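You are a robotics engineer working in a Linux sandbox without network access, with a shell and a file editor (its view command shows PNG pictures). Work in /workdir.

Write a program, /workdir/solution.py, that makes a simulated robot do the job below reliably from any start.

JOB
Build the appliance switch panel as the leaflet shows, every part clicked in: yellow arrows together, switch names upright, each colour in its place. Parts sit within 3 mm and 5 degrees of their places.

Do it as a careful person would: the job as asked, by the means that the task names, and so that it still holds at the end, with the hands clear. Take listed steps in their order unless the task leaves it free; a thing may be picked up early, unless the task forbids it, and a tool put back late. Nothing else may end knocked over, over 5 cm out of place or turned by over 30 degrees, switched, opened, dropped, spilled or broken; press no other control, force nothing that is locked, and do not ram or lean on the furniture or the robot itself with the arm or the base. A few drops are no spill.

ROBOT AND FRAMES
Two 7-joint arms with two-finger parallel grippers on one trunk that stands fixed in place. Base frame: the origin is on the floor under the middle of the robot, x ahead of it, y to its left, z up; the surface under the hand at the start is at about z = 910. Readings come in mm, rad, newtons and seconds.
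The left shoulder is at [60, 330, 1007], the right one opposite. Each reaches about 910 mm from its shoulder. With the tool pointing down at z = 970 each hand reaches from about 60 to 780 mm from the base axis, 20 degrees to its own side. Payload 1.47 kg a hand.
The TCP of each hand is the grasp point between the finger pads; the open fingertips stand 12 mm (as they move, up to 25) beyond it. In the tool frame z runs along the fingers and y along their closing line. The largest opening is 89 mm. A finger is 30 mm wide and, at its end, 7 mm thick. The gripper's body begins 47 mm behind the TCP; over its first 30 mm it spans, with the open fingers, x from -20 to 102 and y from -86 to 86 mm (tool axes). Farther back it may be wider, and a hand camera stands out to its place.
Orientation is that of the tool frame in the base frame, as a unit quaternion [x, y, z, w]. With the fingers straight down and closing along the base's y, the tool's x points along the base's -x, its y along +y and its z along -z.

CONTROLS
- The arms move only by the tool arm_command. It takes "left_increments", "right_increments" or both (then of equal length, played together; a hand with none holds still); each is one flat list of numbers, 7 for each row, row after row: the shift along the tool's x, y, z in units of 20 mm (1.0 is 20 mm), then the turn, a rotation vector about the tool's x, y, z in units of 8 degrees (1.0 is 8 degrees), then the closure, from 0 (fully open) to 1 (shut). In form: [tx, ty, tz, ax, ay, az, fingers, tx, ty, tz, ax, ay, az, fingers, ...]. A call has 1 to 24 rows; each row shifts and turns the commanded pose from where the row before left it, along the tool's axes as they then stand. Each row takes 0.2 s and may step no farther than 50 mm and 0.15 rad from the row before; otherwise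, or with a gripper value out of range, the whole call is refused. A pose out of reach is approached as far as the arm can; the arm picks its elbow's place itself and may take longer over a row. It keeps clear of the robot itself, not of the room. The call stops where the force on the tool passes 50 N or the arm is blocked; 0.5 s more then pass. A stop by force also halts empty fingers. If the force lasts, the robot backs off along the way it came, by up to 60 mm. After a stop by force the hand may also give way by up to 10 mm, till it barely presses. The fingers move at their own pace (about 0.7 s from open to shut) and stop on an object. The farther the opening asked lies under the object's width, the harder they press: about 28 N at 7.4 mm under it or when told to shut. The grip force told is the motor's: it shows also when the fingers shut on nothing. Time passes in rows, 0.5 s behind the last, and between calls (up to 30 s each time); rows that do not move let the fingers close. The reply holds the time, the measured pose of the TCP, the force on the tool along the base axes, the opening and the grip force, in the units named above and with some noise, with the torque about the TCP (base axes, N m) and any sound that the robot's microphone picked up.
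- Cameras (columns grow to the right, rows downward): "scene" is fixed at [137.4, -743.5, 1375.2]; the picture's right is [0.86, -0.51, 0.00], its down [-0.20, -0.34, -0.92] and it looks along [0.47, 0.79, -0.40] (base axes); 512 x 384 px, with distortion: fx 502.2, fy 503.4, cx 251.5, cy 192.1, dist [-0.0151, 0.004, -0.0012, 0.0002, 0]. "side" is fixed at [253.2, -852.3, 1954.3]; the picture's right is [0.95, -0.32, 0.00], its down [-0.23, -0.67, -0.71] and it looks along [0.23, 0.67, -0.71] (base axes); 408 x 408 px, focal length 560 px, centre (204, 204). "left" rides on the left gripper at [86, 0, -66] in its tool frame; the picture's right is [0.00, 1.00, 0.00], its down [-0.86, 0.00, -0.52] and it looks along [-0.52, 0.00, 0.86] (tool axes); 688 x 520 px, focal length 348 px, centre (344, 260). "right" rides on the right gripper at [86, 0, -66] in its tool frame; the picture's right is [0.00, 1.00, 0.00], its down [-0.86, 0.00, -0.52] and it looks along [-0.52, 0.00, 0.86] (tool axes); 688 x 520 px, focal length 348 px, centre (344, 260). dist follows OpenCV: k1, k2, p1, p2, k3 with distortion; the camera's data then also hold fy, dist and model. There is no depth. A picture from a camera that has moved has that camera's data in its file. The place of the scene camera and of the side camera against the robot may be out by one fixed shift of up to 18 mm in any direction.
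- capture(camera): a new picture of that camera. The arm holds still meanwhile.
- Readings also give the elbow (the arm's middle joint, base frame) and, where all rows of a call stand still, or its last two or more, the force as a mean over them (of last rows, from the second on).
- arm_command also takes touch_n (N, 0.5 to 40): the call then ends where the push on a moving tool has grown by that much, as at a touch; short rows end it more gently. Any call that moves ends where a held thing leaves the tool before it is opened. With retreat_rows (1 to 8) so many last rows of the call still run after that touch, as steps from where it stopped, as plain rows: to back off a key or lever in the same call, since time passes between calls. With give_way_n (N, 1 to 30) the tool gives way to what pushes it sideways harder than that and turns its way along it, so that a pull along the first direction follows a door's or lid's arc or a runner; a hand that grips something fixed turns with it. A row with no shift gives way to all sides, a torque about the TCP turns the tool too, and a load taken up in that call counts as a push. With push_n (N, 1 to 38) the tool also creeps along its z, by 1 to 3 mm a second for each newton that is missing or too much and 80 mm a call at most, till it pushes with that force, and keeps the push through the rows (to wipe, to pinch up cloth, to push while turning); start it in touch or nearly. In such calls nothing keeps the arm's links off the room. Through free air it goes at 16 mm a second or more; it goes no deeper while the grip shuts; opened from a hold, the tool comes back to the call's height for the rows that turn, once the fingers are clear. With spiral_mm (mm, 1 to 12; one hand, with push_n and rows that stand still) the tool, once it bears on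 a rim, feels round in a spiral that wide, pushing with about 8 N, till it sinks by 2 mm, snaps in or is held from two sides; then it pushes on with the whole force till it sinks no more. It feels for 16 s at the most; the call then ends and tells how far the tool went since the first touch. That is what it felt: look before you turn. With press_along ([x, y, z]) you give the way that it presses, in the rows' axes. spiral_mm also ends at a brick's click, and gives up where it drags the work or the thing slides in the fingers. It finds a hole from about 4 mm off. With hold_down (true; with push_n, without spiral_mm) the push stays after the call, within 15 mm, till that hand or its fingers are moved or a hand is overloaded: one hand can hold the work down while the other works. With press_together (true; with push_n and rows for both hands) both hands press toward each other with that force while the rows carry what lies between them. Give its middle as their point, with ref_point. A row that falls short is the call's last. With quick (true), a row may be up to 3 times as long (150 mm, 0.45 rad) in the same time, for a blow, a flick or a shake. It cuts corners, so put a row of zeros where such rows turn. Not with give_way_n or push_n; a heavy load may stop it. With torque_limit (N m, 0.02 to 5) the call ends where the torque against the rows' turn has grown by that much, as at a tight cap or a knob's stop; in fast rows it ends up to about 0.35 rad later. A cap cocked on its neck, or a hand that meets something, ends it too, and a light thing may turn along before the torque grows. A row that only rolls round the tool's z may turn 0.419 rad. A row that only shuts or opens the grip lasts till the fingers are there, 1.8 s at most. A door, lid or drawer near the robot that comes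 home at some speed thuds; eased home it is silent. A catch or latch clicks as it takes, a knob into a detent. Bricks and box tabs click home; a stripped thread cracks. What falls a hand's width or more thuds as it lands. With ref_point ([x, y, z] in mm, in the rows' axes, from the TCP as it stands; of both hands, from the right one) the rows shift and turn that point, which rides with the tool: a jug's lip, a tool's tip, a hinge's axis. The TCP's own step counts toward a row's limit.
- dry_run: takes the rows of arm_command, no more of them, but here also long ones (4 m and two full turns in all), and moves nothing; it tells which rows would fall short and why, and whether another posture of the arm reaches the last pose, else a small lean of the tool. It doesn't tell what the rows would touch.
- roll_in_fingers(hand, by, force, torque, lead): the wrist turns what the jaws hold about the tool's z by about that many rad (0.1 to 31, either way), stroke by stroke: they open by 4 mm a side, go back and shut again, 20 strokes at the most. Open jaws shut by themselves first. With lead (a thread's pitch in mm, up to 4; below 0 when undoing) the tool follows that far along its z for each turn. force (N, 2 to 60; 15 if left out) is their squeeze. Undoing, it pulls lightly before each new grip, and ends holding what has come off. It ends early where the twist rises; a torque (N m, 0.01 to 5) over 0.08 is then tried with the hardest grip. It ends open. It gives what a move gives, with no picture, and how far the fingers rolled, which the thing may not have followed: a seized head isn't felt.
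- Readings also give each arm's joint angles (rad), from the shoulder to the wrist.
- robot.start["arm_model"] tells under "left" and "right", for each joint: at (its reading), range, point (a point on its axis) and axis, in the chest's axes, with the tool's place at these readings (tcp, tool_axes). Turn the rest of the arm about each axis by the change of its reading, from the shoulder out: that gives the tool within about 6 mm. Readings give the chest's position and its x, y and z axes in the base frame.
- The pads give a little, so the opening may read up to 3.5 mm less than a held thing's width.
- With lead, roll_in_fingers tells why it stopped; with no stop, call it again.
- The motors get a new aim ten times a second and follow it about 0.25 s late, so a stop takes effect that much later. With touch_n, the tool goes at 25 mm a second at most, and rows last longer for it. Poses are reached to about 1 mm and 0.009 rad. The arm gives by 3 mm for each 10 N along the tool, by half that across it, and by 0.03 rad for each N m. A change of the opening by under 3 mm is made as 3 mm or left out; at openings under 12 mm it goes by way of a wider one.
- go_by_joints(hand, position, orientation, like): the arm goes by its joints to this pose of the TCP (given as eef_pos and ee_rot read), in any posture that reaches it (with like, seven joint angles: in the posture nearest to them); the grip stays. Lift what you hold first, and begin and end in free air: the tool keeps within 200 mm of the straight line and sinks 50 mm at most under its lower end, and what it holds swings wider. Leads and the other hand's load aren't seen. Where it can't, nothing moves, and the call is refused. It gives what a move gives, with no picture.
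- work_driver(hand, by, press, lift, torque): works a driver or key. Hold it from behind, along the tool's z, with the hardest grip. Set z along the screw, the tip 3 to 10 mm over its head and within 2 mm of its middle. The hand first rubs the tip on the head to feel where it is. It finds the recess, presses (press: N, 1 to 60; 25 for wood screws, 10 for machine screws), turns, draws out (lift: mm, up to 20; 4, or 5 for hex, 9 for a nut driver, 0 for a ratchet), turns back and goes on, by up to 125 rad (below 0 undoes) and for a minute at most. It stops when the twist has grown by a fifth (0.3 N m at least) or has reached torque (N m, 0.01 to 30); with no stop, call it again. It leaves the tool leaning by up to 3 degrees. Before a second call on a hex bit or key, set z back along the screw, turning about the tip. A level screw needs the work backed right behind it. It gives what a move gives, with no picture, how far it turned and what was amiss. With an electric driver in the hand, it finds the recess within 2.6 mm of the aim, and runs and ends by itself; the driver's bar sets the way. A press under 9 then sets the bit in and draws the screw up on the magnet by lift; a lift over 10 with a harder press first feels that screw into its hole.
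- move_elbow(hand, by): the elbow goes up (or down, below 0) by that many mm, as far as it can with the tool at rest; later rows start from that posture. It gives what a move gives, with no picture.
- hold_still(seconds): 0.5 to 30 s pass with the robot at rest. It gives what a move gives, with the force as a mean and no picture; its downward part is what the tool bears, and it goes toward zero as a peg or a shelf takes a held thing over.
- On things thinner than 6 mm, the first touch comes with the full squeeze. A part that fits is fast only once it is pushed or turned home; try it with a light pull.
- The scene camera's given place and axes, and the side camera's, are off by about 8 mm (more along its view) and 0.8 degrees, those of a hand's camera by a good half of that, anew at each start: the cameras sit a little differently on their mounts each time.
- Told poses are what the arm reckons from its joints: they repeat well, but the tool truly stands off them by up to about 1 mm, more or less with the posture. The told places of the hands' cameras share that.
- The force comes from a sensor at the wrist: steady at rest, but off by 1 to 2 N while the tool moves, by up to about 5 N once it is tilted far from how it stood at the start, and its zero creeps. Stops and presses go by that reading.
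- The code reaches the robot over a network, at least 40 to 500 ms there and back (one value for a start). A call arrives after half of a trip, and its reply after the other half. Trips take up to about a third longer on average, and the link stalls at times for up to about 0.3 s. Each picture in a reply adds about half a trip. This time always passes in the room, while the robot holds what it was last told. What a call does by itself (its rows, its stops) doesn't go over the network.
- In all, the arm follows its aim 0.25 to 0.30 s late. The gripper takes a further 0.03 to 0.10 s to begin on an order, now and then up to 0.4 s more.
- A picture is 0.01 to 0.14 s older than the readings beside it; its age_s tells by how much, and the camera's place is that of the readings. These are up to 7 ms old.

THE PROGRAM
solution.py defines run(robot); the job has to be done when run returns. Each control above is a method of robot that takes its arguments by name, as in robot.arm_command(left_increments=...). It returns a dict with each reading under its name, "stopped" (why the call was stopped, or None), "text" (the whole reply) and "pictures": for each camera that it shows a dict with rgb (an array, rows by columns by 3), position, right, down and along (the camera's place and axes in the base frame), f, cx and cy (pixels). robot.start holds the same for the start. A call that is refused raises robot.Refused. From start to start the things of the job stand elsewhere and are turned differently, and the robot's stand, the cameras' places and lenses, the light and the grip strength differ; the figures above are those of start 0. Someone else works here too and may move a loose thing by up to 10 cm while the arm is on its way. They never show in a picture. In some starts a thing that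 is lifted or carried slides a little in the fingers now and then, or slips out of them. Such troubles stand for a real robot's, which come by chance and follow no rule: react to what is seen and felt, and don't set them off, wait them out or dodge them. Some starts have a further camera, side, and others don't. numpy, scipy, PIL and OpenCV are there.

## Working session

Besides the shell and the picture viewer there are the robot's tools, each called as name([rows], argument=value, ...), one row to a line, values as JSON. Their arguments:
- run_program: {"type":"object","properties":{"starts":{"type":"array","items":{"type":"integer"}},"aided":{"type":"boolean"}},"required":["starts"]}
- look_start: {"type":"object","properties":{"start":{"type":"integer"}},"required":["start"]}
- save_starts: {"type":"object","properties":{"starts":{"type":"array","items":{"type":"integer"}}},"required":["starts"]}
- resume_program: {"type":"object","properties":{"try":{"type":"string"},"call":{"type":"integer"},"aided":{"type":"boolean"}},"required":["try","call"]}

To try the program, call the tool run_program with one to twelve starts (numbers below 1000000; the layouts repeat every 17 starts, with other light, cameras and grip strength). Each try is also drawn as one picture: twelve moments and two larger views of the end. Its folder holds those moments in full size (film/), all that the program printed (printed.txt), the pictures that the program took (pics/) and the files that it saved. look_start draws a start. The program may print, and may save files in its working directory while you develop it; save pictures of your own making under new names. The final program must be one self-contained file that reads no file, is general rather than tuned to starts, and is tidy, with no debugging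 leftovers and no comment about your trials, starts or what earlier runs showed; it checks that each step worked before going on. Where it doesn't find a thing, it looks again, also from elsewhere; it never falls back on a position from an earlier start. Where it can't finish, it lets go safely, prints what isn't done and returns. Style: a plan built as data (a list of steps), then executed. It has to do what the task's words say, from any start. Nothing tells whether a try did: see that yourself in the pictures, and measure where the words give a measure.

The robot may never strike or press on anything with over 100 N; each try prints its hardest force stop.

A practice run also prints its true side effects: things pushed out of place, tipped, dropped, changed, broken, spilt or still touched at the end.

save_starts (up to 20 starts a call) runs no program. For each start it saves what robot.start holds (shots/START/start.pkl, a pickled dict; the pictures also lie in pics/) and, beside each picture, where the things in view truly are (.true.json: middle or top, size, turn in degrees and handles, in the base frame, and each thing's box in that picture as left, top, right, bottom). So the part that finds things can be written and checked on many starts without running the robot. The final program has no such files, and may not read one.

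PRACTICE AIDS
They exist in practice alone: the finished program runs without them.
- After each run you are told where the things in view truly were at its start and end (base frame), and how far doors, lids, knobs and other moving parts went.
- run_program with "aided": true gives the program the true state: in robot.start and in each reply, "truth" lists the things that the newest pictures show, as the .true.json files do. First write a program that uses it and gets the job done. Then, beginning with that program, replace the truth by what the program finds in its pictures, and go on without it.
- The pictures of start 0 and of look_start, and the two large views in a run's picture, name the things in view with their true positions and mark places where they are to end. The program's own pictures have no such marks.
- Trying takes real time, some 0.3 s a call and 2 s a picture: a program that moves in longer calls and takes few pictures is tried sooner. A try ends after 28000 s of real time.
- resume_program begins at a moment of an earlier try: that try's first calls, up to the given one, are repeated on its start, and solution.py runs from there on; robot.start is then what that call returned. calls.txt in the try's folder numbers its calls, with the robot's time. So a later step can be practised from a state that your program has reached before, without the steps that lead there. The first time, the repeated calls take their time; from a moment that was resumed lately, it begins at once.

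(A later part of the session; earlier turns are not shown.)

```bash
cd /workdir && cat src/p1.py && cat dbg.py && cat mk.sh && ls runs
```

```text
"""Builds the appliance switch panel of the leaflet.

The hand cameras survey the table, and models of the things are fitted to the pictures. Each part
is then picked up, stood upright on the table first if it lies on its side, set into its place and
pressed until it is heard to click. Lengths are in mm, and a pose is a 4 x 4 matrix.
"""
from dataclasses import dataclass, field, replace
from functools import cached_property
from heapq import heappop, heappush
from itertools import product

import cv2
import numpy as np
from scipy.spatial.transform import Rotation

# ---------------------------------------------------------------------------------------- poses

X, Y, Z = np.eye(3)
TABLE = 910.0


def pose(axes=np.eye(3), place=np.zeros(3)):
    axes, place = np.asarray(axes, float), np.asarray(place, float)
    result = np.zeros(np.broadcast_shapes(axes.shape[:-2], place.shape[:-1]) + (4, 4))
    result[..., :3, :3], result[..., :3, 3], result[..., 3, 3] = axes, place, 1
    return result


def shift(x=0, y=0, z=0):
    return pose(place=np.stack(np.broadcast_arrays(x, y, z), -1))


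def rotation(vector):
    vector = np.asarray(vector, float)
    return Rotation.from_rotvec(vector.reshape(-1, 3)).as_matrix().reshape(vector.shape + (3,))


def turn(axis, degrees):
    return pose(rotation(np.radians(degrees)[..., None] * axis))


def inverse(at):
    back = np.swapaxes(at[..., :3, :3], -1, -2)
    return pose(back, -(back @ at[..., :3, 3:])[..., 0])


def nudged(at, step):
    """The pose moved by step[:3] and turned about its own origin by step[3:], in base axes."""
    return pose(rotation(step[..., 3:]) @ at[..., :3, :3], at[..., :3, 3] + step[..., :3])


def difference(new, old):
    """The step that nudges the old pose into the new one."""
    spin = Rotation.from_matrix(new[:3, :3] @ old[:3, :3].T).as_rotvec()
    return np.concatenate([new[:3, 3] - old[:3, 3], spin])


def carry(at, points):
    return points @ np.swapaxes(at[..., :3, :3], -1, -2) + at[..., None, :3, 3]


def chain(*sets):
    """Every product of one pose out of each set."""
    result = np.eye(4)[None]
    for poses in sets:
        result = (result[:, None] @ np.reshape(poses, (1, -1, 4, 4))).reshape(-1, 4, 4)
    return result


def grid(*ranges):
    return np.stack(np.meshgrid(*ranges, indexing="ij"), -1).reshape(-1, len(ranges)).astype(float)


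def length(vector):
    return np.linalg.norm(vector, axis=-1)


def unit(vector):
    return vector / np.maximum(length(vector), 1e-9)[..., None]


def dot(a, b):
    return (a * b).sum(-1)


# --------------------------------------------------------------------------------------- shapes

def block(*spans):
    """Lower and upper corner of a box; a span is (from, to), or a half width about zero."""
    return np.array([sorted(span) if np.ndim(span) else (-span, span) for span in spans], float).T


def corners(blocks):
    return np.array([list(product(*one.T)) for one in blocks])


def ring(x, y, z):
    """The four edges of a level rectangle."""
    (x0, y0), (x1, y1) = block(x, y)
    points = [(x0, y0, z), (x1, y0, z), (x1, y1, z), (x0, y1, z)]
    return [(points[i - 1], points[i]) for i in range(4)]


def posts(x, y, top, bottom):
    return [((a * x, b * y, top), (a * x, b * y, bottom)) for a in (-1, 1) for b in (-1, 1)]


def blocked(starts, ends, blocks, inset=0.2):
    """Whether each straight line passes through any of the blocks."""
    way = (ends - starts)[..., None, :]
    way = np.where(np.abs(way) < 1e-9, 1e-9, way)
    near = (blocks[:, 0] + inset - starts[..., None, :]) / way
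    far = (blocks[:, 1] - inset - starts[..., None, :]) / way
    enter, leave = np.minimum(near, far).max(-1), np.maximum(near, far).min(-1)
    return ((enter < leave) & (leave > 0) & (enter < 1)).any(-1)


def sphere_points(count):
    height, around = np.linspace(-1, 1, 2 * count + 1)[1::2], np.arange(count) * 2.39996
    return np.c_[np.sqrt(1 - height ** 2)[:, None] * np.c_[np.cos(around), np.sin(around)], height]


SIGHT_LINES = sphere_points(300)


class Shape:
    """Solid blocks, the edges that show in a picture, and spots on the faces that are not wood.

    The origin is the middle of the front face, z points out of it and y toward the yellow arrow.
    The tone is 1 for a light thing and -1 for a dark one; the arrows are spots that are yellow.
    """

    def __init__(self, blocks, edges=(), spacing=1, spots=(), contrasts=(), tone=0, arrows=()):
        self.blocks, self.tone, self.arrows = np.array(blocks), tone, np.reshape(arrows, (-1, 3))
        self.corners = corners(self.blocks).reshape(-1, 3)
        self.middle = (self.corners.min(0) + self.corners.max(0)) / 2
        points, tangents = [], []
        for start, end in np.array(edges, float):
            count = max(1, round(length(end - start) / spacing))
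            points += list(start + (end - start) * (np.arange(count)[:, None] + 0.6) / (count + 0.2))
            tangents += [unit(end - start)] * count
        self.points, self.tangents = np.reshape(points, (-1, 3)), np.reshape(tangents, (-1, 3))
        self.spots = np.reshape(spots, (-1, 3)).astype(float)
        self.contrasts = np.reshape(contrasts, (-1, 2, 3)).astype(float)   # a light and a dark spot

    @cached_property
    def seen_from(self):
        """For each line of sight, which edge points, spots and contrasts face the camera."""
        def seen(points):
            return ~blocked(points[None], points + 500 * SIGHT_LINES[:, None], self.blocks)
        return seen(self.points), seen(self.spots), seen(self.contrasts[:, 0]) & seen(self.contrasts[:, 1])


def joined(shape, part, place):
    """A shape with a part added to it."""
    both = Shape(np.concatenate([shape.blocks, part.blocks + place]), spots=shape.spots)
    both.points, both.tangents = np.r_[shape.points, part.points + place], np.r_[shape.tangents, part.tangents]
    return both


def side_spots(x, y, z):
    """Two spots on each side face of a block, at one height."""
    return ([(a * x, b * y / 2, z) for a in (-1, 1) for b in (-1, 1)]
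            + [(a * x / 2, b * y, z) for a in (-1, 1) for b in (-1, 1)])


def plug_shape(head, body, foot, depths, marks=(), contrasts=()):
    """A head on a narrower body that tapers to a foot: a module or a fuse carrier."""
    neck, taper, end = np.negative(depths)
    edges = (ring(*head, 0) + ring(*head, neck) + posts(*head, 0, neck) + posts(*body, neck, taper)
             + ring(*body, taper) + ring(*foot, end) + list(marks))
    blocks = [block(*head, (neck, 0)), block(*body, (taper, neck)), block(*foot, (end, taper))]
    spots = side_spots(*head, neck / 2) + side_spots(*body, neck - 3) + side_spots(*body, taper + 2)
    spots += [(a * foot[0] / 2, b * foot[1] / 2, z) for a in (-1, 1) for b in (-1, 1) for z in (0, end)]
    return Shape(blocks, edges, depths[-1] / 7, spots, contrasts)


def grille_shape(half, window_x, window_y, thickness, **marks):
    """A square sheet with two windows and a bar between them: the frame or the plate."""
    (near, far), z = window_y, (-thickness, 0)
    blocks, edges = [block(window_x, near, z)], ring(half, half, 0)
    for side in (-1, 1):
        blocks += [block(window_x, (side * far, side * half), z), block((side * window_x, side * half), half, z)]
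        edges += ring(window_x, (side * near, side * far), 0)
    spots = [(x, y, 0) for x, y in grid((-55, -20, 20, 55), (-60, 0, 60))] + list(grid((-55, 55), (-30, 30), (0,)))
    return Shape(blocks, edges, 11, spots, **marks)


def box_shape():
    walls = [block((s * 70, s * 73), 73, (-45, 0)) for s in (-1, 1)]
    walls += [block(70, (s * 70, s * 73), (-45, 0)) for s in (-1, 1)]
    edges = ring(73, 73, 0) + ring(70, 70, 0) + ring(73, 73, -45) + posts(73, 73, 0, -45) + ring(100, 95, -45)
    return Shape(walls + [block(100, 95, (-85, -45))], edges, 16, grid((-64, 0, 64), (-64, 0, 64), (-5,)),
                 tone=1, arrows=np.r_[grid((-3, 3), (42, 46), (-42,)), grid((-3, 3), (80, 84), (-44.5,))])


def leaflet_shape():
    """The sheet, in its own plane, with its origin at the middle of its lower edge."""
    edges = ring(210, (0, 297), 0) + [((x, 6, 0), (x, 262, 0)) for x in (-102, 0, 102)]
    return Shape([block(210, (0, 297), (-90, 0))], edges, 25, grid(np.arange(-190, 191, 38), (6, 125), (0,)))


def board_shape():
    """The parts board with its three nests, and the rails for the frame and the plate."""
    nests = [block((-350, -320), (y - 22, y + 22), (0, 13)) for y in (40, -20, -80)]
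    rails = [block((x - 6, x + 6), (-101, 21), (0, 14)) for x in (-264, -156, 161, 269)]
    return Shape([block(360, 135, (-9, 0))] + nests + rails, ring(360, 135, 0), 40)


BOX = box_shape()
BOARD = board_shape()
LEAFLET = leaflet_shape()
FRAME = grille_shape(69, 38, (16.3, 49.7), 5, tone=-1, arrows=grid((-3, 3), (56, 59), (0,)))
PLATE = grille_shape(73, 38.7, (12.7, 53.3), 10, tone=1)
MODULE = plug_shape((12.2, 19), (12.1, 16.1), (10.4, 14.4), (10.8, 35.4, 37), contrasts=[
    *zip(side_spots(12.2, 19, -5), side_spots(12.1, 16.1, -17)),
    *zip(side_spots(10.2, 16.6, 0)[::2], side_spots(12.1, 16.1, -24)[::2]),
    *zip(side_spots(10.2, 16.6, 0)[1:4:2], side_spots(2, 4, 0)[1:4:2])])
CARRIER = plug_shape((6.2, 12.7), (5, 11), (3.5, 9.8), (10.5, 21.4, 24.8),
                     marks=[((x, -6, z), (x, 6, z)) for x in (-5.3, 5.3) for z in (-17.4, -19.2)],
                     contrasts=[((x, y, -18.3), (x, y, -14)) for x in (-5.3, 5.3) for y in (-3, 0, 3)])


def fingertip(opening):
    """How far the fingertips stand beyond the tool's centre point."""
    return np.sqrt(55 ** 2 - (opening / 2 - 9) ** 2) - 30.04


def finger_blocks(opening):
    inner, tip = opening / 2, fingertip(opening)
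    sizes = ((15, 7, 0, 11), (15, 12.5, 11, 42), (16, 27, 36, 62))
    return np.array([block(x, (side * inner, side * (inner + thick)), (tip - back, tip - front))
                     for x, thick, front, back in sizes for side in (-1, 1)])


@dataclass(eq=False)
class Thing:
    shape: Shape
    pose: np.ndarray
    name: str = ""
    sure: bool = False   # whether the name was read from close by
    views: list = field(default_factory=list)   # the close pictures of it since it last moved

    @property
    def middle(self):
        return carry(self.pose, self.shape.middle[None])[0]




# ======================= debug harness (not part of the final file)
import time as _t, pickle as _pk, traceback as _tb
np.set_printoptions(precision=1, suppress=True, linewidth=220)
_T0=_t.time(); _N=[0,0]; _TRUTH={}; _PICS=[]; _LOG=open('dbg.txt','w'); _print=print
def _p(*a):
    _print('%4.0f'%(_t.time()-_T0),*a,file=_LOG,flush=True)
def print(*a): _p('#####',*a); _print('[%d]'%_N[0],*a)
_call=Rig.call
def _c(self,control,**k):
    _N[0]+=1; r=None
    try:
        r=_call(self,control,**k); return r
    finally:
        R=self.readings; h=self.arm.name
        if control=='capture' and r:
            self._truth=r.get('truth') or []
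        else:
            ex={a:b for a,b in k.items() if a in('touch_n','push_n','spiral_mm')}
            n=len(k.get(h+'_increments',[]))//7
            notes=[x[:70] for x in R['text'].split('\n') if x.startswith(('heard','the ')) ]
            _p('    c%d'%_N[0],h[0],control[:3],n or '',ex or '',np.array(R[h+'_eef_pos']),'F',np.array(R[h+'_force']),'o',R[h+'_opening'],(R['stopped'] or '')[18:90],notes or '',
               ('dq %.2f'%np.abs(np.array(R[h+'_joint angles'])-k['like']).max()) if 'like' in k else '')
Rig.call=_c
_look=Rig.look
def _l(self):
    v=_look(self); v.n=_N[1]; _N[1]+=1; v.truth=self._truth; v.hand=self.arm.name
    _PICS.append(dict(n=v.n,hand=v.hand,jpg=cv2.imencode('.png',v.rgb)[1] if 0 else None,told=v.told,tool=v.tool,opening=v.opening,truth=v.truth,call=_N[0]))
    _p('    c%d'%_N[0],'PIC',v.n); return v
Rig.look=_l
def _err(t,views):
    tr=[x for v in views[-1:] for x in v.truth]
    if not tr: return ''
    key={FRAME:'grid',PLATE:'plate',MODULE:'module',CARRIER:'carrier'}.get(t.shape,'back box')
    tr=[x for x in tr if key in x['name']]
    if not tr: return ''
    mid=t.middle if key!='back box' else carry(t.pose,np.array([[0,0,-42.5]]))[0]
    x=min(tr,key=lambda x:length(mid-x['centre']))
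    return 'TRUE %s d%s tilt %.0f/%s yaw %.1f/%s'%(x['name'],mid+t.pose[:3,2]*2*('switch' in x['name'])-x['centre'],np.degrees(np.arccos(min(t.pose[2,2],1))),x['tilt'],heading(t.pose),x['yaw'])
def _ov(tag,v,things):
    im=v.rgb.copy()
    for t,col in zip(things,((0,255,0),(255,0,255),(0,200,255))*9):
        P=carry(t.pose,t.shape.points); ok=~v.hidden(P,things)
        for q in v.project(P)[ok]: cv2.circle(im,(int(q[0]*8),int(q[1]*8)),7,col,-1,cv2.LINE_AA,3)
    cv2.putText(im,'%d %s'%(v.n,tag),(4,16),0,.55,(0,255,0),2); cv2.imwrite('ov_%03d_%s.jpg'%(v.n,tag),im[...,::-1],[1,88])
def _wrap(cls,name,after=None):
    f=getattr(cls,name)
    def g(self,*a,**k):
        _p(name,*[x.name for x in a if isinstance(x,(Thing,Step))]); r=None
        try: r=f(self,*a,**k); return r
        finally:
            if after:
                try: after(self,r,*a)
                except Exception: _p(_tb.format_exc())
    setattr(cls,name,g)
def _a_int(s,r,views,w):
    _p('  mounts',[difference(c.mount,np.eye(4))*(1,1,1,57,57,57) for c in s.rig.cameras.values()],'spots',len(s.spots))
    _STATE.append(([c.mount for c in s.rig.cameras.values()],[(c.wood_tint,c.wood_light) for c in s.rig.cameras.values()]))
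    if s.panel:
        class V: truth=[x for v in views for x in v.truth]
        for t in [s.panel]+s.loose+s.fixtures: _p('  ',t.name,t.middle,'%.0f'%heading(t.pose),'%.2f'%agreement(t,best_views(views,t.middle,[]) or views,[o for o in s.cover(t) if o is not t]),_err(t,[V]) if t not in s.fixtures else '')
        for v in views[5:7]+views[15:17]: _ov('survey',v,[s.panel]+s.loose+s.fixtures)
_STATE=[]
_wrap(Scene,'interpret',_a_int)
def _a_ins(s,r,t):
    _p('  ->',t.name,t.sure,t.middle,'z',np.round(t.pose[:3,2],2).tolist(),'agr',np.array([agreement(t,[v],s.cover(t)) for v in t.views])*100,_err(t,t.views))
    for v in t.views[:2]: _ov('insp',v,[t])
_wrap(Scene,'inspect',_a_ins)
_ib=Scene.inspect_box
def _ib2(s):
    n=len(s.panel.views); _ib(s); t=s.panel
    if len(t.views)>n:
        _p('  box',t.pose[:3,3],'agr',np.array([agreement(t,[v]) for v in t.views])*100,_err(t,t.views))
        for v in t.views: _ov('box',v,[t])
Scene.inspect_box=_ib2
def _a_nm(s,r,*a):
    if r:
        part,m,h=r; A=part.pose@m.grip; B=m.target@m.grip
        _p('  MOVE',part.name,'HOME' if h else 'up' if m.target[2,2]>.9 else 'lying',m.arm.name,'cost %.1f'%m.cost,'w %.0f/%.0f'%(m.grips.width,m.grips.opening),'' if m.grips.square else 'ROUGH','tilt %.0f -> %.0f'%tuple(np.degrees(np.arccos(-T[2,2]))*np.sign(T[2,0]+1e-6) for T in(A,B)),m.target[:3,3])
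_wrap(Builder,'next_move',_a_nm)
for _n in('pick','set_down','insert','press','let_go'): _wrap(Builder,_n)
_ch=Builder.check_hold
def _ch2(s,v):
    old=s.rig.load.pose; _PICS[v.n]['hold']=([FRAME,PLATE,MODULE,CARRIER].index(s.rig.load.shape),old); t=_ch(s,v); d=difference(s.rig.load.pose,old)*(1,1,1,57,57,57)
    _p('  hold',d,'agr %.2f'%agreement(t,[v]),_err(t,[v])); _ov('hold',v,[t]); return t
Builder.check_hold=_ch2
_tp=Scene.track_panel
def _tp2(s,v,held):
    old=s.panel.pose; _PICS[v.n]['panel']=(old,len(s.panel.shape.blocks),held.pose)
    try: _tp(s,v,held)
    finally:
        t=s.panel; _p('  panel',difference(t.pose,old)*(1,1,1,57,57,57),'agr %.2f'%agreement(t,[v],[held],2),_err(t,[v])); _ov('hold',v,[held,t])
Scene.track_panel=_tp2
_al=align
def align(things,views,beliefs,reaches=(4,3,2),others=(),cameras=()):
    import sys; fn=sys._getframe(1).f_code.co_name; old=things[0].pose
    _al(things,views,beliefs,reaches,others,cameras)
    if fn in('pick',):
        t=things[0]; _p('  align',fn,difference(t.pose,old)*(1,1,1,57,57,57),'agr %.2f'%agreement(t,views[-1:],others,2.5 if fn=='pick' else 2),_err(t,views))
        _ov(fn,views[-1],[t]+(list(others) if fn!='pick' else []))
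_run=run
def run(robot):
    try: _run(robot)
    except Exception: print(_tb.format_exc())
    _pk.dump((_PICS,_STATE),open('pics.pkl','wb')); _print('calls',_N,'real %.0f'%(_t.time()-_T0))
#!/bin/sh
cd /workdir; cat src/p1.py src/p2.py src/p3.py src/p4.py > solution.py; [ "$1" = final ] || cat dbg.py >> solution.py; python3 -m py_compile solution.py; wc -l solution.py
002_start2
003_start0
004_start0
005_start8
006_start8
007_start8
008_start17
008_start18
008_start19
008_start20
008_start21
008_start22
008_start23
008_start24
008_start25
009_start26
009_start27
009_start28
009_start29
009_start30
009_start31
009_start32
009_start33
010_start8
011_start8
012_start8
013_start8
014_start8
015_start8
016_start8
017_start8
018_start8
019_start35
019_start37
019_start38
```

```bash
cd /workdir && sed -n 293,342p src/p4.py && cat src/p3.py
```

```text
    def inspect_box(self):
        """Measures the empty box and reads its arrow in close pictures."""
        box = self.panel
        while len(box.views) < 2 or not box.sure:
            if len(box.views) > 4:
                raise Setback("the box's arrow is not seen")
            self.look_at(box, box.pose[:3, 3], 210)
            align([box], box.views, [stiffness(2, 1)], (6, 4, 3, 2))
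            box.sure = face_arrow(box, box.views, [0, 90, 180, 270])
        if agreement(box, box.views) < 0.6:
            raise Setback("the box is not where it was")

    def track_panel(self, view, held):
        """Follows the panel, which gives a little as parts are pressed into it."""
        steps = np.arange(-9, 10, 3)
        guesses = chain(self.panel.pose, pose(place=grid(steps, steps, (0,))), turn(Z, np.arange(-4, 5, 2)))
        if refit(self.panel, guesses, view, stiffness((1, 1, 0.3), (0.15, 0.15, 0.5)), [held]) < 0.6:
            raise Setback("the panel is not where it was")

    def free_places(self, part, attitude):
        """Poses in which a part can be set down on the bare table, and a cost for each."""
        others = [*self.fixtures, *self.cover(part)]
        room = gaps(pose(place=self.spots), np.array([block(1, 1, (5, 6))]), others, 150).min(1)
        costs = np.maximum(110 - room, 0) / 60 + np.abs(np.abs(self.spots[:, 1]) - 160) / 600
        costs[room < 45] = np.inf
        chosen = []
        while len(chosen) < 5 and np.isfinite(costs).any():
            chosen.append((self.spots[costs.argmin()], costs.min()))
            costs[length(self.spots - chosen[-1][0]) < 100] = np.inf
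        if not chosen:
            raise Setback("there is no free place on the table")
        spots, costs = map(np.array, zip(*chosen))
        poses = chain(pose(place=spots), resting(part.shape, turn(Z, np.arange(0, 360, 20)) @ attitude))
        return poses, np.repeat(costs, len(poses) // len(spots)) + RANDOM.uniform(0, 0.05, len(poses))

    def table_moves(self, part, at, attitudes, sorts):
        """The moves that bring a part from a pose onto the bare table, with the first sort of grip that can."""
        targets = [self.free_places(part, attitude) for attitude in attitudes]
        for grips in sorts:
            found = [move for places, costs in targets
                     for move in moves(at, places, grips, self.things(part), target_costs=costs)]
            if found:
                return sorted(found, key=lambda move: move.cost)
        return []

    def rough_move(self, part):
        """A move that brings a part out of a tight place onto the bare table, lying as it does."""
        attitude = pose(part.pose[:3, :3])
        found = [move for grips in rough_grips(part) for move in self.table_moves(part, part.pose, [attitude], [grips])[:1]]


# ------------------------------------------------------------------------------------- reaching

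JOINT_RANGES = np.array([(-3.054, 3.054), (-2.024, 2.059), (-3.054, 3.054), (-0.052, 3.159),
                         (-3.054, 3.054), (0.15, 2.75), (-3.054, 3.054)]).T
UPPER_ARM, FOREARM, HAND = np.array([(52.5, 0, 293), (-77.5, 0, 342.5), (-76, 0, 246.8)])
WIDE_OPEN = 89.0
SWIVELS = np.radians([10, -15, 35, 60])
DOWNWARD = turn(Y, 180)
LENS = pose([(0, -0.857, -0.5153), (1, 0, 0), (0, -0.5153, 0.857)], (85.6, 0, -65.5))   # in the tool's frame


def angle_about(axis, start, end):
    return np.arctan2(dot(np.cross(start, end), axis), dot(start, end))


class Arm:
    """The geometry of one arm."""

    def __init__(self, name, side):
        self.name, self.side = name, side
        self.shoulder = np.array([60.0, 330 * side, 1007])
        self.signs = np.array([-side, 1, -side, 1, -side, 1, -side])
        self.rest = shift(280, 480 * side, 1230) @ turn(Z, 150 * side) @ DOWNWARD

    def links(self, angles):
        """The poses of the forearm and of the wrist, both at the wrist's centre, and of the tool."""
        a = [pose(rotation(angle[..., None] * axis))
             for angle, axis in zip(np.moveaxis(angles * self.signs, -1, 0), (Z, Y, Z, Y, Z, Y, Z))]
        forearm = shift(*self.shoulder) @ a[0] @ a[1] @ a[2] @ shift(*UPPER_ARM) @ a[3] @ shift(*FOREARM)
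        wrist = forearm @ a[4] @ a[5]
        return forearm, wrist, wrist @ shift(*HAND) @ a[6] @ turn(Z, 180)

    def postures(self, tools):
        """Joint angles for each pose of the tool, and how strained they are: infinite if out of reach."""
        place, along, closing = (tools[:, None, :3, column] for column in (3, 2, 1))
        upper, lower = length(UPPER_ARM), length(FOREARM)
        upper_bend, lower_bend = np.arctan2(UPPER_ARM[0], UPPER_ARM[2]), np.arctan2(-FOREARM[0], FOREARM[2])
        swivel = -self.side * SWIVELS[:, None]
        aim = wrist = place - HAND[2] * along
        for _ in range(10):
            wrist = 0.3 * wrist + 0.7 * aim
            span, out = length(wrist - self.shoulder)[..., None], unit(wrist - self.shoulder)
            level = unit(np.cross(Z, out))
            raised = np.cos(swivel) * np.cross(out, level) - np.sin(swivel) * level
            cosine = np.clip((upper ** 2 + span ** 2 - lower ** 2) / (2 * upper * span), -1, 1)
            elbow = cosine * out + np.sqrt(1 - cosine ** 2) * raised
            axis4, onward = np.cross(raised, out), unit(wrist - self.shoulder - upper * elbow)
            axis5 = np.cos(lower_bend) * onward + np.sin(lower_bend) * np.cross(axis4, onward)
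            axis6 = unit(np.cross(axis5, along))
            aim = place - HAND[2] * along - HAND[0] * np.cross(axis6, along)
        axis3 = np.cos(upper_bend) * elbow - np.sin(upper_bend) * np.cross(axis4, elbow)
        axis2 = unit(np.cross(Z, axis3))
        axis2 *= np.where(dot(axis2, level + axis4) < 0, -1, 1)[..., None]
        axes = (Y, Z, axis2, axis3, axis4, axis5, axis6, along, -closing)
        angles = self.signs * np.stack([angle_about(axes[i + 1], axes[i], axes[i + 2]) for i in range(7)], -1)
        room = np.minimum(angles - JOINT_RANGES[0], JOINT_RANGES[1] - angles).min(-1)
        span = span[..., 0]
        strain = (0.3 * np.abs(SWIVELS - SWIVELS[0]) + 2 * np.maximum(0.45 - room, 0)
                  + np.maximum(span - 612, 0) / 40 + np.maximum(330 - span, 0) / 100
                  + np.maximum(225 - wrist[..., 0], 0) / 50)
        strain[(room < 0.1) | (span > 641) | (span < 240) | (wrist[..., 0] < 190) | (length(aim - wrist) > 1)] = np.inf
        best = np.arange(len(tools)), strain.argmin(1)
        return angles[best], strain[best]


ARMS = Arm("left", 1), Arm("right", -1)
FOREARM_BLOCKS = np.array([block(58, 70, (-300, 50))])
WRIST_BLOCKS = np.array([block((-122, 52), 66, (-52, 90))])
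TABLE_TOP = Thing(Shape([block(2000, 2000, (-200, 0))]), shift(z=TABLE))


def gripper_blocks(opening, closed=None):
    """The fingers with the way that they close, their linkage, the body and the camera, with a margin."""
    linkage = np.interp(opening, (0, 38, 89), (55, 70, 86))
    body = np.array([block(20, linkage, (-80, -30)), block(27, 52, (-75, -47)), block(37, 60, (-165, -75)),
                     block((20, 113), 15, (-110, -64)), block((-58, -36), 17, (-115, -78))])
    fingers = finger_blocks(opening) + [(-0.5, -1.2, 0), (0.5, 1.2, 0)]
    if closed:
        tips = finger_blocks(closed)[:2]
        fingers[:2] = np.stack([np.minimum(fingers[:2, 0], tips[:, 0]), np.maximum(fingers[:2, 1], tips[:, 1])], 1)
    return np.concatenate([fingers, body + [[-3], [3]]])


def gaps(poses, blocks, things, most=30):
    """How far the blocks, at each of the poses, keep from each block of the things."""
    solid_poses = np.concatenate([thing.pose @ pose(place=thing.shape.blocks.mean(1)) for thing in things])
    solid_halves = np.concatenate([thing.shape.blocks[:, 1] - thing.shape.blocks.mean(1) for thing in things])
    halves, back = blocks[:, 1] - blocks.mean(1), inverse(solid_poses)
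    centres = carry(back, carry(poses, blocks.mean(1)).reshape(-1, 3)).reshape(len(back), len(poses), len(blocks), 3)
    rough = length(np.maximum(np.abs(centres) - solid_halves[:, None, None], 0)) - length(halves)
    solid, at, piece = np.nonzero(rough < most)
    edges = np.swapaxes(back[solid, :3, :3] @ poses[at, :3, :3], 1, 2)
    crossed = unit(np.cross(edges[:, None], np.eye(3)[:, None])).reshape(-1, 9, 3)
    axes = np.concatenate([np.broadcast_to(np.eye(3), edges.shape), edges, crossed], 1)
    apart = (np.abs(axes @ centres[solid, at, piece, :, None]) - np.abs(axes) @ solid_halves[solid, :, None]
             - np.abs(axes @ np.swapaxes(edges, 1, 2)) @ halves[piece, :, None]).max((1, 2))
    result = np.full((len(poses), len(back)), float(most))
    np.minimum.at(result, (at, solid), apart)
    return result


def crowding(tools, gripper, things, least=1.0):
    """A cost for how near the gripper's blocks come to the things: infinite where they would touch."""
    room = gaps(tools, gripper, things, least + 11) - least
    return np.where(room.min(1) < 0, np.inf, 0.7 * (np.exp(-np.maximum(room, 0) / 2.5) * (room < 11)).sum(1))


def arm_gap(arm, angles, things):
    forearm, wrist, _ = arm.links(angles)
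    return np.minimum(gaps(forearm, FOREARM_BLOCKS, things).min(1), gaps(wrist, WRIST_BLOCKS, things).min(1))


def effort(arm, tools, lift, things):
    """A cost for the arm's reaching each pose of the tool, and the pose so much above it."""
    angles, low = arm.postures(tools)
    low[arm_gap(arm, angles, things) < 8] = np.inf
    return np.maximum(low, arm.postures(shift(z=lift) @ tools)[1])


DETOURS = (50, 0), (110, 0), (190, 0), (60, 40), (110, 70), (180, 150), (60, -40), (130, -80)   # up, back


def with_twins(postures):
    """The postures, and those that give the same shape of the arm with the shoulder turned half round."""
    twins = postures * (1, -1, 1, 1, 1, 1, 1) - np.pi * np.sign(postures) * (1, 0, 1, 0, 0, 0, 0)
    return np.r_[postures, twins[(np.abs(twins[:, :3]) < JOINT_RANGES[1, :3] - 0.45).all(1)]]


def joint_route(arm, start, goal, opening, things, load=None):
    """Postures from one to another, between which the joints can go evenly without touching anything.

    The load is a thing whose pose is given in the tool's frame.
    """
    def room(angles):
        tools = arm.links(angles)[2]
        least = np.minimum(gaps(tools, gripper_blocks(opening), things).min(1), arm_gap(arm, angles, things))
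        return least if load is None else np.minimum(least, gaps(tools @ load.pose, load.shape.blocks, things).min(1))

    ends = arm.links(np.array([start, goal]))[2]
    end_room = room(np.array([start, goal]))

    def free(first, last):
        angles = np.linspace(first, last, 6 + int(np.abs(first - last).max() / 0.04))[1:-1]
        from_ends = length(arm.links(angles)[2][:, None, :3, 3] - ends[:, :3, 3])
        return (room(angles) >= np.minimum((0.7 * end_room + 0.15 * from_ends).min(1), 24)).all()

    vias = [shift(*(up * Z + back * unit(arm.shoulder - end[:3, 3]) * (1, 1, 0))) @ end
            for end in ends for up, back in DETOURS]
    angles, strain = arm.postures(np.array(vias))
    raised = [(swing, 0, 0.4 - swing, 1.3, 0, 1.8, (start[6] + goal[6]) / 2) for swing in (-1.4, 0, 1.4)]
    goals = with_twins(goal[None])
    nodes = np.r_[[start], goals, with_twins(angles[np.isfinite(strain)]), raised]
    travel = length((nodes[:, None] - nodes) * (1, 1, 1, 1, 0.5, 0.5, 0.2)) + 0.2
    to_go = travel[:, 1:1 + len(goals)].min(1)
    queue, reached = [(0, 0, [0])], set()
    while queue:
        _, gone, route = heappop(queue)
        if route[-1] not in reached and (len(route) == 1 or free(*nodes[route[-2:]])):
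            if 0 < route[-1] <= len(goals):
                return list(nodes[route])
            reached.add(route[-1])
            for node, way in enumerate(travel[route[-1]]):
                heappush(queue, (gone + way + to_go[node], gone + way, route + [node]))
    return None


def viewpoints(point, distance, things):
    """Poses of the tool from which the camera has a clear look at a point, and their sight lines."""
    slants = np.concatenate([np.eye(4)[None], chain(turn(Z, np.arange(0, 360, 30)), turn(Y, [25, 45]))])
    lenses = chain(shift(*point), slants, DOWNWARD, turn(Z, np.arange(0, 360, 30)), turn(X, -6), shift(z=-distance))
    tools = lenses @ inverse(LENS)
    good = (tools[:, 2, 2] < -0.55) & np.isfinite(crowding(tools, gripper_blocks(WIDE_OPEN), things, 18))
    around = point + grid((-14, 14), (-14, 14), (6,))
    for thing in things:
        back = inverse(thing.pose)
        good &= blocked(carry(back, around), carry(back, lenses[:, None, :3, 3]), thing.shape.blocks).sum(1) < 2
    return tools[good], unit(lenses[good, :3, 3] - point)


# ------------------------------------------------------------------------------------- gripping

@dataclass
class Grips:
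    """Ways to grip a thing across one width, as poses of the tool in the thing's frame."""
    poses: np.ndarray
    costs: np.ndarray
    width: float
    opening: float   # of the fingers as they come
    square: bool = True   # whether the jaws meet the thing's faces squarely, and so do not turn it

    @property
    def gripper(self):
        return gripper_blocks(self.opening, self.width)


def pad_on(face, tips):
    """For poses of the fingertips, the share of a face's points that the pads cover."""
    points = carry(inverse(tips), face)
    return ((np.abs(points[..., 0]) < 14.5) & (points[..., 2] < -0.3) & (points[..., 2] > -30)).mean(1)


def side_grips(blocks, spare, across=np.eye(4), aside=0, least=50):
    """Grips on blocks from all round, closing along the y of across, the pads covering at least so many mm2.

    Those cost least that would still hold well after the thing slid toward the fingertips.
    """
    points = carry(inverse(across), corners(blocks)).reshape(-1, 3)
    (low, high), sizes = (points.min(0), points.max(0)), np.ptp(points, axis=0)
    face = grid(np.linspace(low[0], high[0], 12), (0,), np.linspace(low[2], high[2], 12))
    tips = chain(shift(*(low + high) / 2), turn(Y, np.arange(0, 360, 7.5)), turn(Z, [0, 180]),
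                 pose(place=grid(np.arange(-12, 13, 6), (0,), np.arange(-2, 15, 2))))
    covered, after_slide = (pad_on(face, tips @ shift(z=-slide)) * sizes[0] * sizes[2] for slide in (0, 6))
    firm = covered > least
    poses = across @ shift(y=aside) @ tips[firm] @ shift(z=-fingertip(sizes[1]))
    return Grips(poses, 25 / covered[firm] + 45 / (after_slide[firm] + 30), sizes[1], sizes[1] + spare)


def rough_grips(part):
    """Grips with level jaws at any angle to a part's faces, for where there is no room for a square one."""
    for yaw in range(0, 180, 15):
        grips = side_grips(part.shape.blocks, 9, inverse(part.pose) @ shift(*part.middle) @ turn(Z, yaw), least=110)
        yield replace(grips, costs=grips.costs + grips.width / 20, square=False)


def top_grips(shape, width, depths, spare):
    """Grips from the front with which a part can go home, the fingers reaching so deep at most."""
    poses, costs = [], []
    for (rank, depth), lean, flip in product(enumerate(depths), np.arange(-24, 25, 6), (0, 180)):
        slope = np.tan(np.radians(abs(lean)))
        corner = min(15, depth / max(3 * slope, 1e-6)) * np.sign(lean)
        poses.append(shift(corner, 0, -depth) @ turn(Y, 180 + lean) @ shift(x=15 * np.sign(lean))
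                     @ turn(Z, flip) @ shift(z=-fingertip(width)))
        costs.append(abs(lean) / 14 + 1.5 * rank)
    return Grips(np.array(poses), np.array(costs), width, width + spare)


def small_part_grips(shape):
    """The square grips on a small part, the best sort first: on its head's ends, then across all of it."""
    head = shape.blocks[:1]
    return [side_grips(head, 14), side_grips(head, 11, aside=3), side_grips(head, 11, aside=-3),
            side_grips(shape.blocks, 16, turn(X, 90)), side_grips(shape.blocks, 14, turn(Z, 90))]


HOME_GRIPS = {FRAME: top_grips(FRAME, 32.6, (15, 10, 3.8), 14), PLATE: top_grips(PLATE, 26.2, (8.5,), 16),
              MODULE: top_grips(MODULE, 38, (9,), 12), CARRIER: top_grips(CARRIER, 26, (9,), 12)}
SIDE_GRIPS = {MODULE: small_part_grips(MODULE), CARRIER: small_part_grips(CARRIER)}
PICK_LIFT = 45


@dataclass
class Move:
    """One carrying of a part by one arm with one grip."""
    arm: Arm
    grips: Grips
    grip: np.ndarray
    target: np.ndarray
    cost: float


def moves(start, targets, grips, things, lift=PICK_LIFT, target_costs=0, homing=False):
    """The moves that take a part from its pose to one of the targets, the easiest first."""
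    picks = start @ grips.poses
    costs = grips.costs + np.maximum(0.75 + picks[:, 2, 2], 0)
    if not homing:
        places = targets[0] @ grips.poses
        costs = costs + np.maximum(0.75 + places[:, 2, 2], 0) + np.where(places[:, 2, 2] > -0.3, np.inf, 0)
        costs[costs < np.inf] += crowding(places[costs < np.inf], grips.gripper, [TABLE_TOP], 2)
    costs[picks[:, 2, 2] > -0.4] = np.inf
    costs[costs < np.inf] += crowding(picks[costs < np.inf], grips.gripper, things)
    order = np.argsort(costs)[:np.isfinite(costs).sum()]
    kept = order[np.unique(np.round(grips.poses[order, :3, :3], 2) + 0, axis=0, return_index=True)[1]]
    found = []
    for arm in ARMS if len(kept) else ():
        to_pick = costs[kept] + effort(arm, picks[kept], PICK_LIFT, things)
        for i in np.argsort(to_pick)[:min(np.isfinite(to_pick).sum(), 18 if homing else 8)]:
            tools = targets @ grips.poses[kept[i]]
            totals = to_pick[i] + target_costs + effort(arm, tools, lift, things)
            if not homing:
                totals += crowding(tools, grips.gripper, things, 2)
            found += [Move(arm, grips, grips.poses[kept[i]], target, total)
                      for target, total in zip(targets, totals) if total < np.inf]
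    return sorted(found, key=lambda move: move.cost)
```

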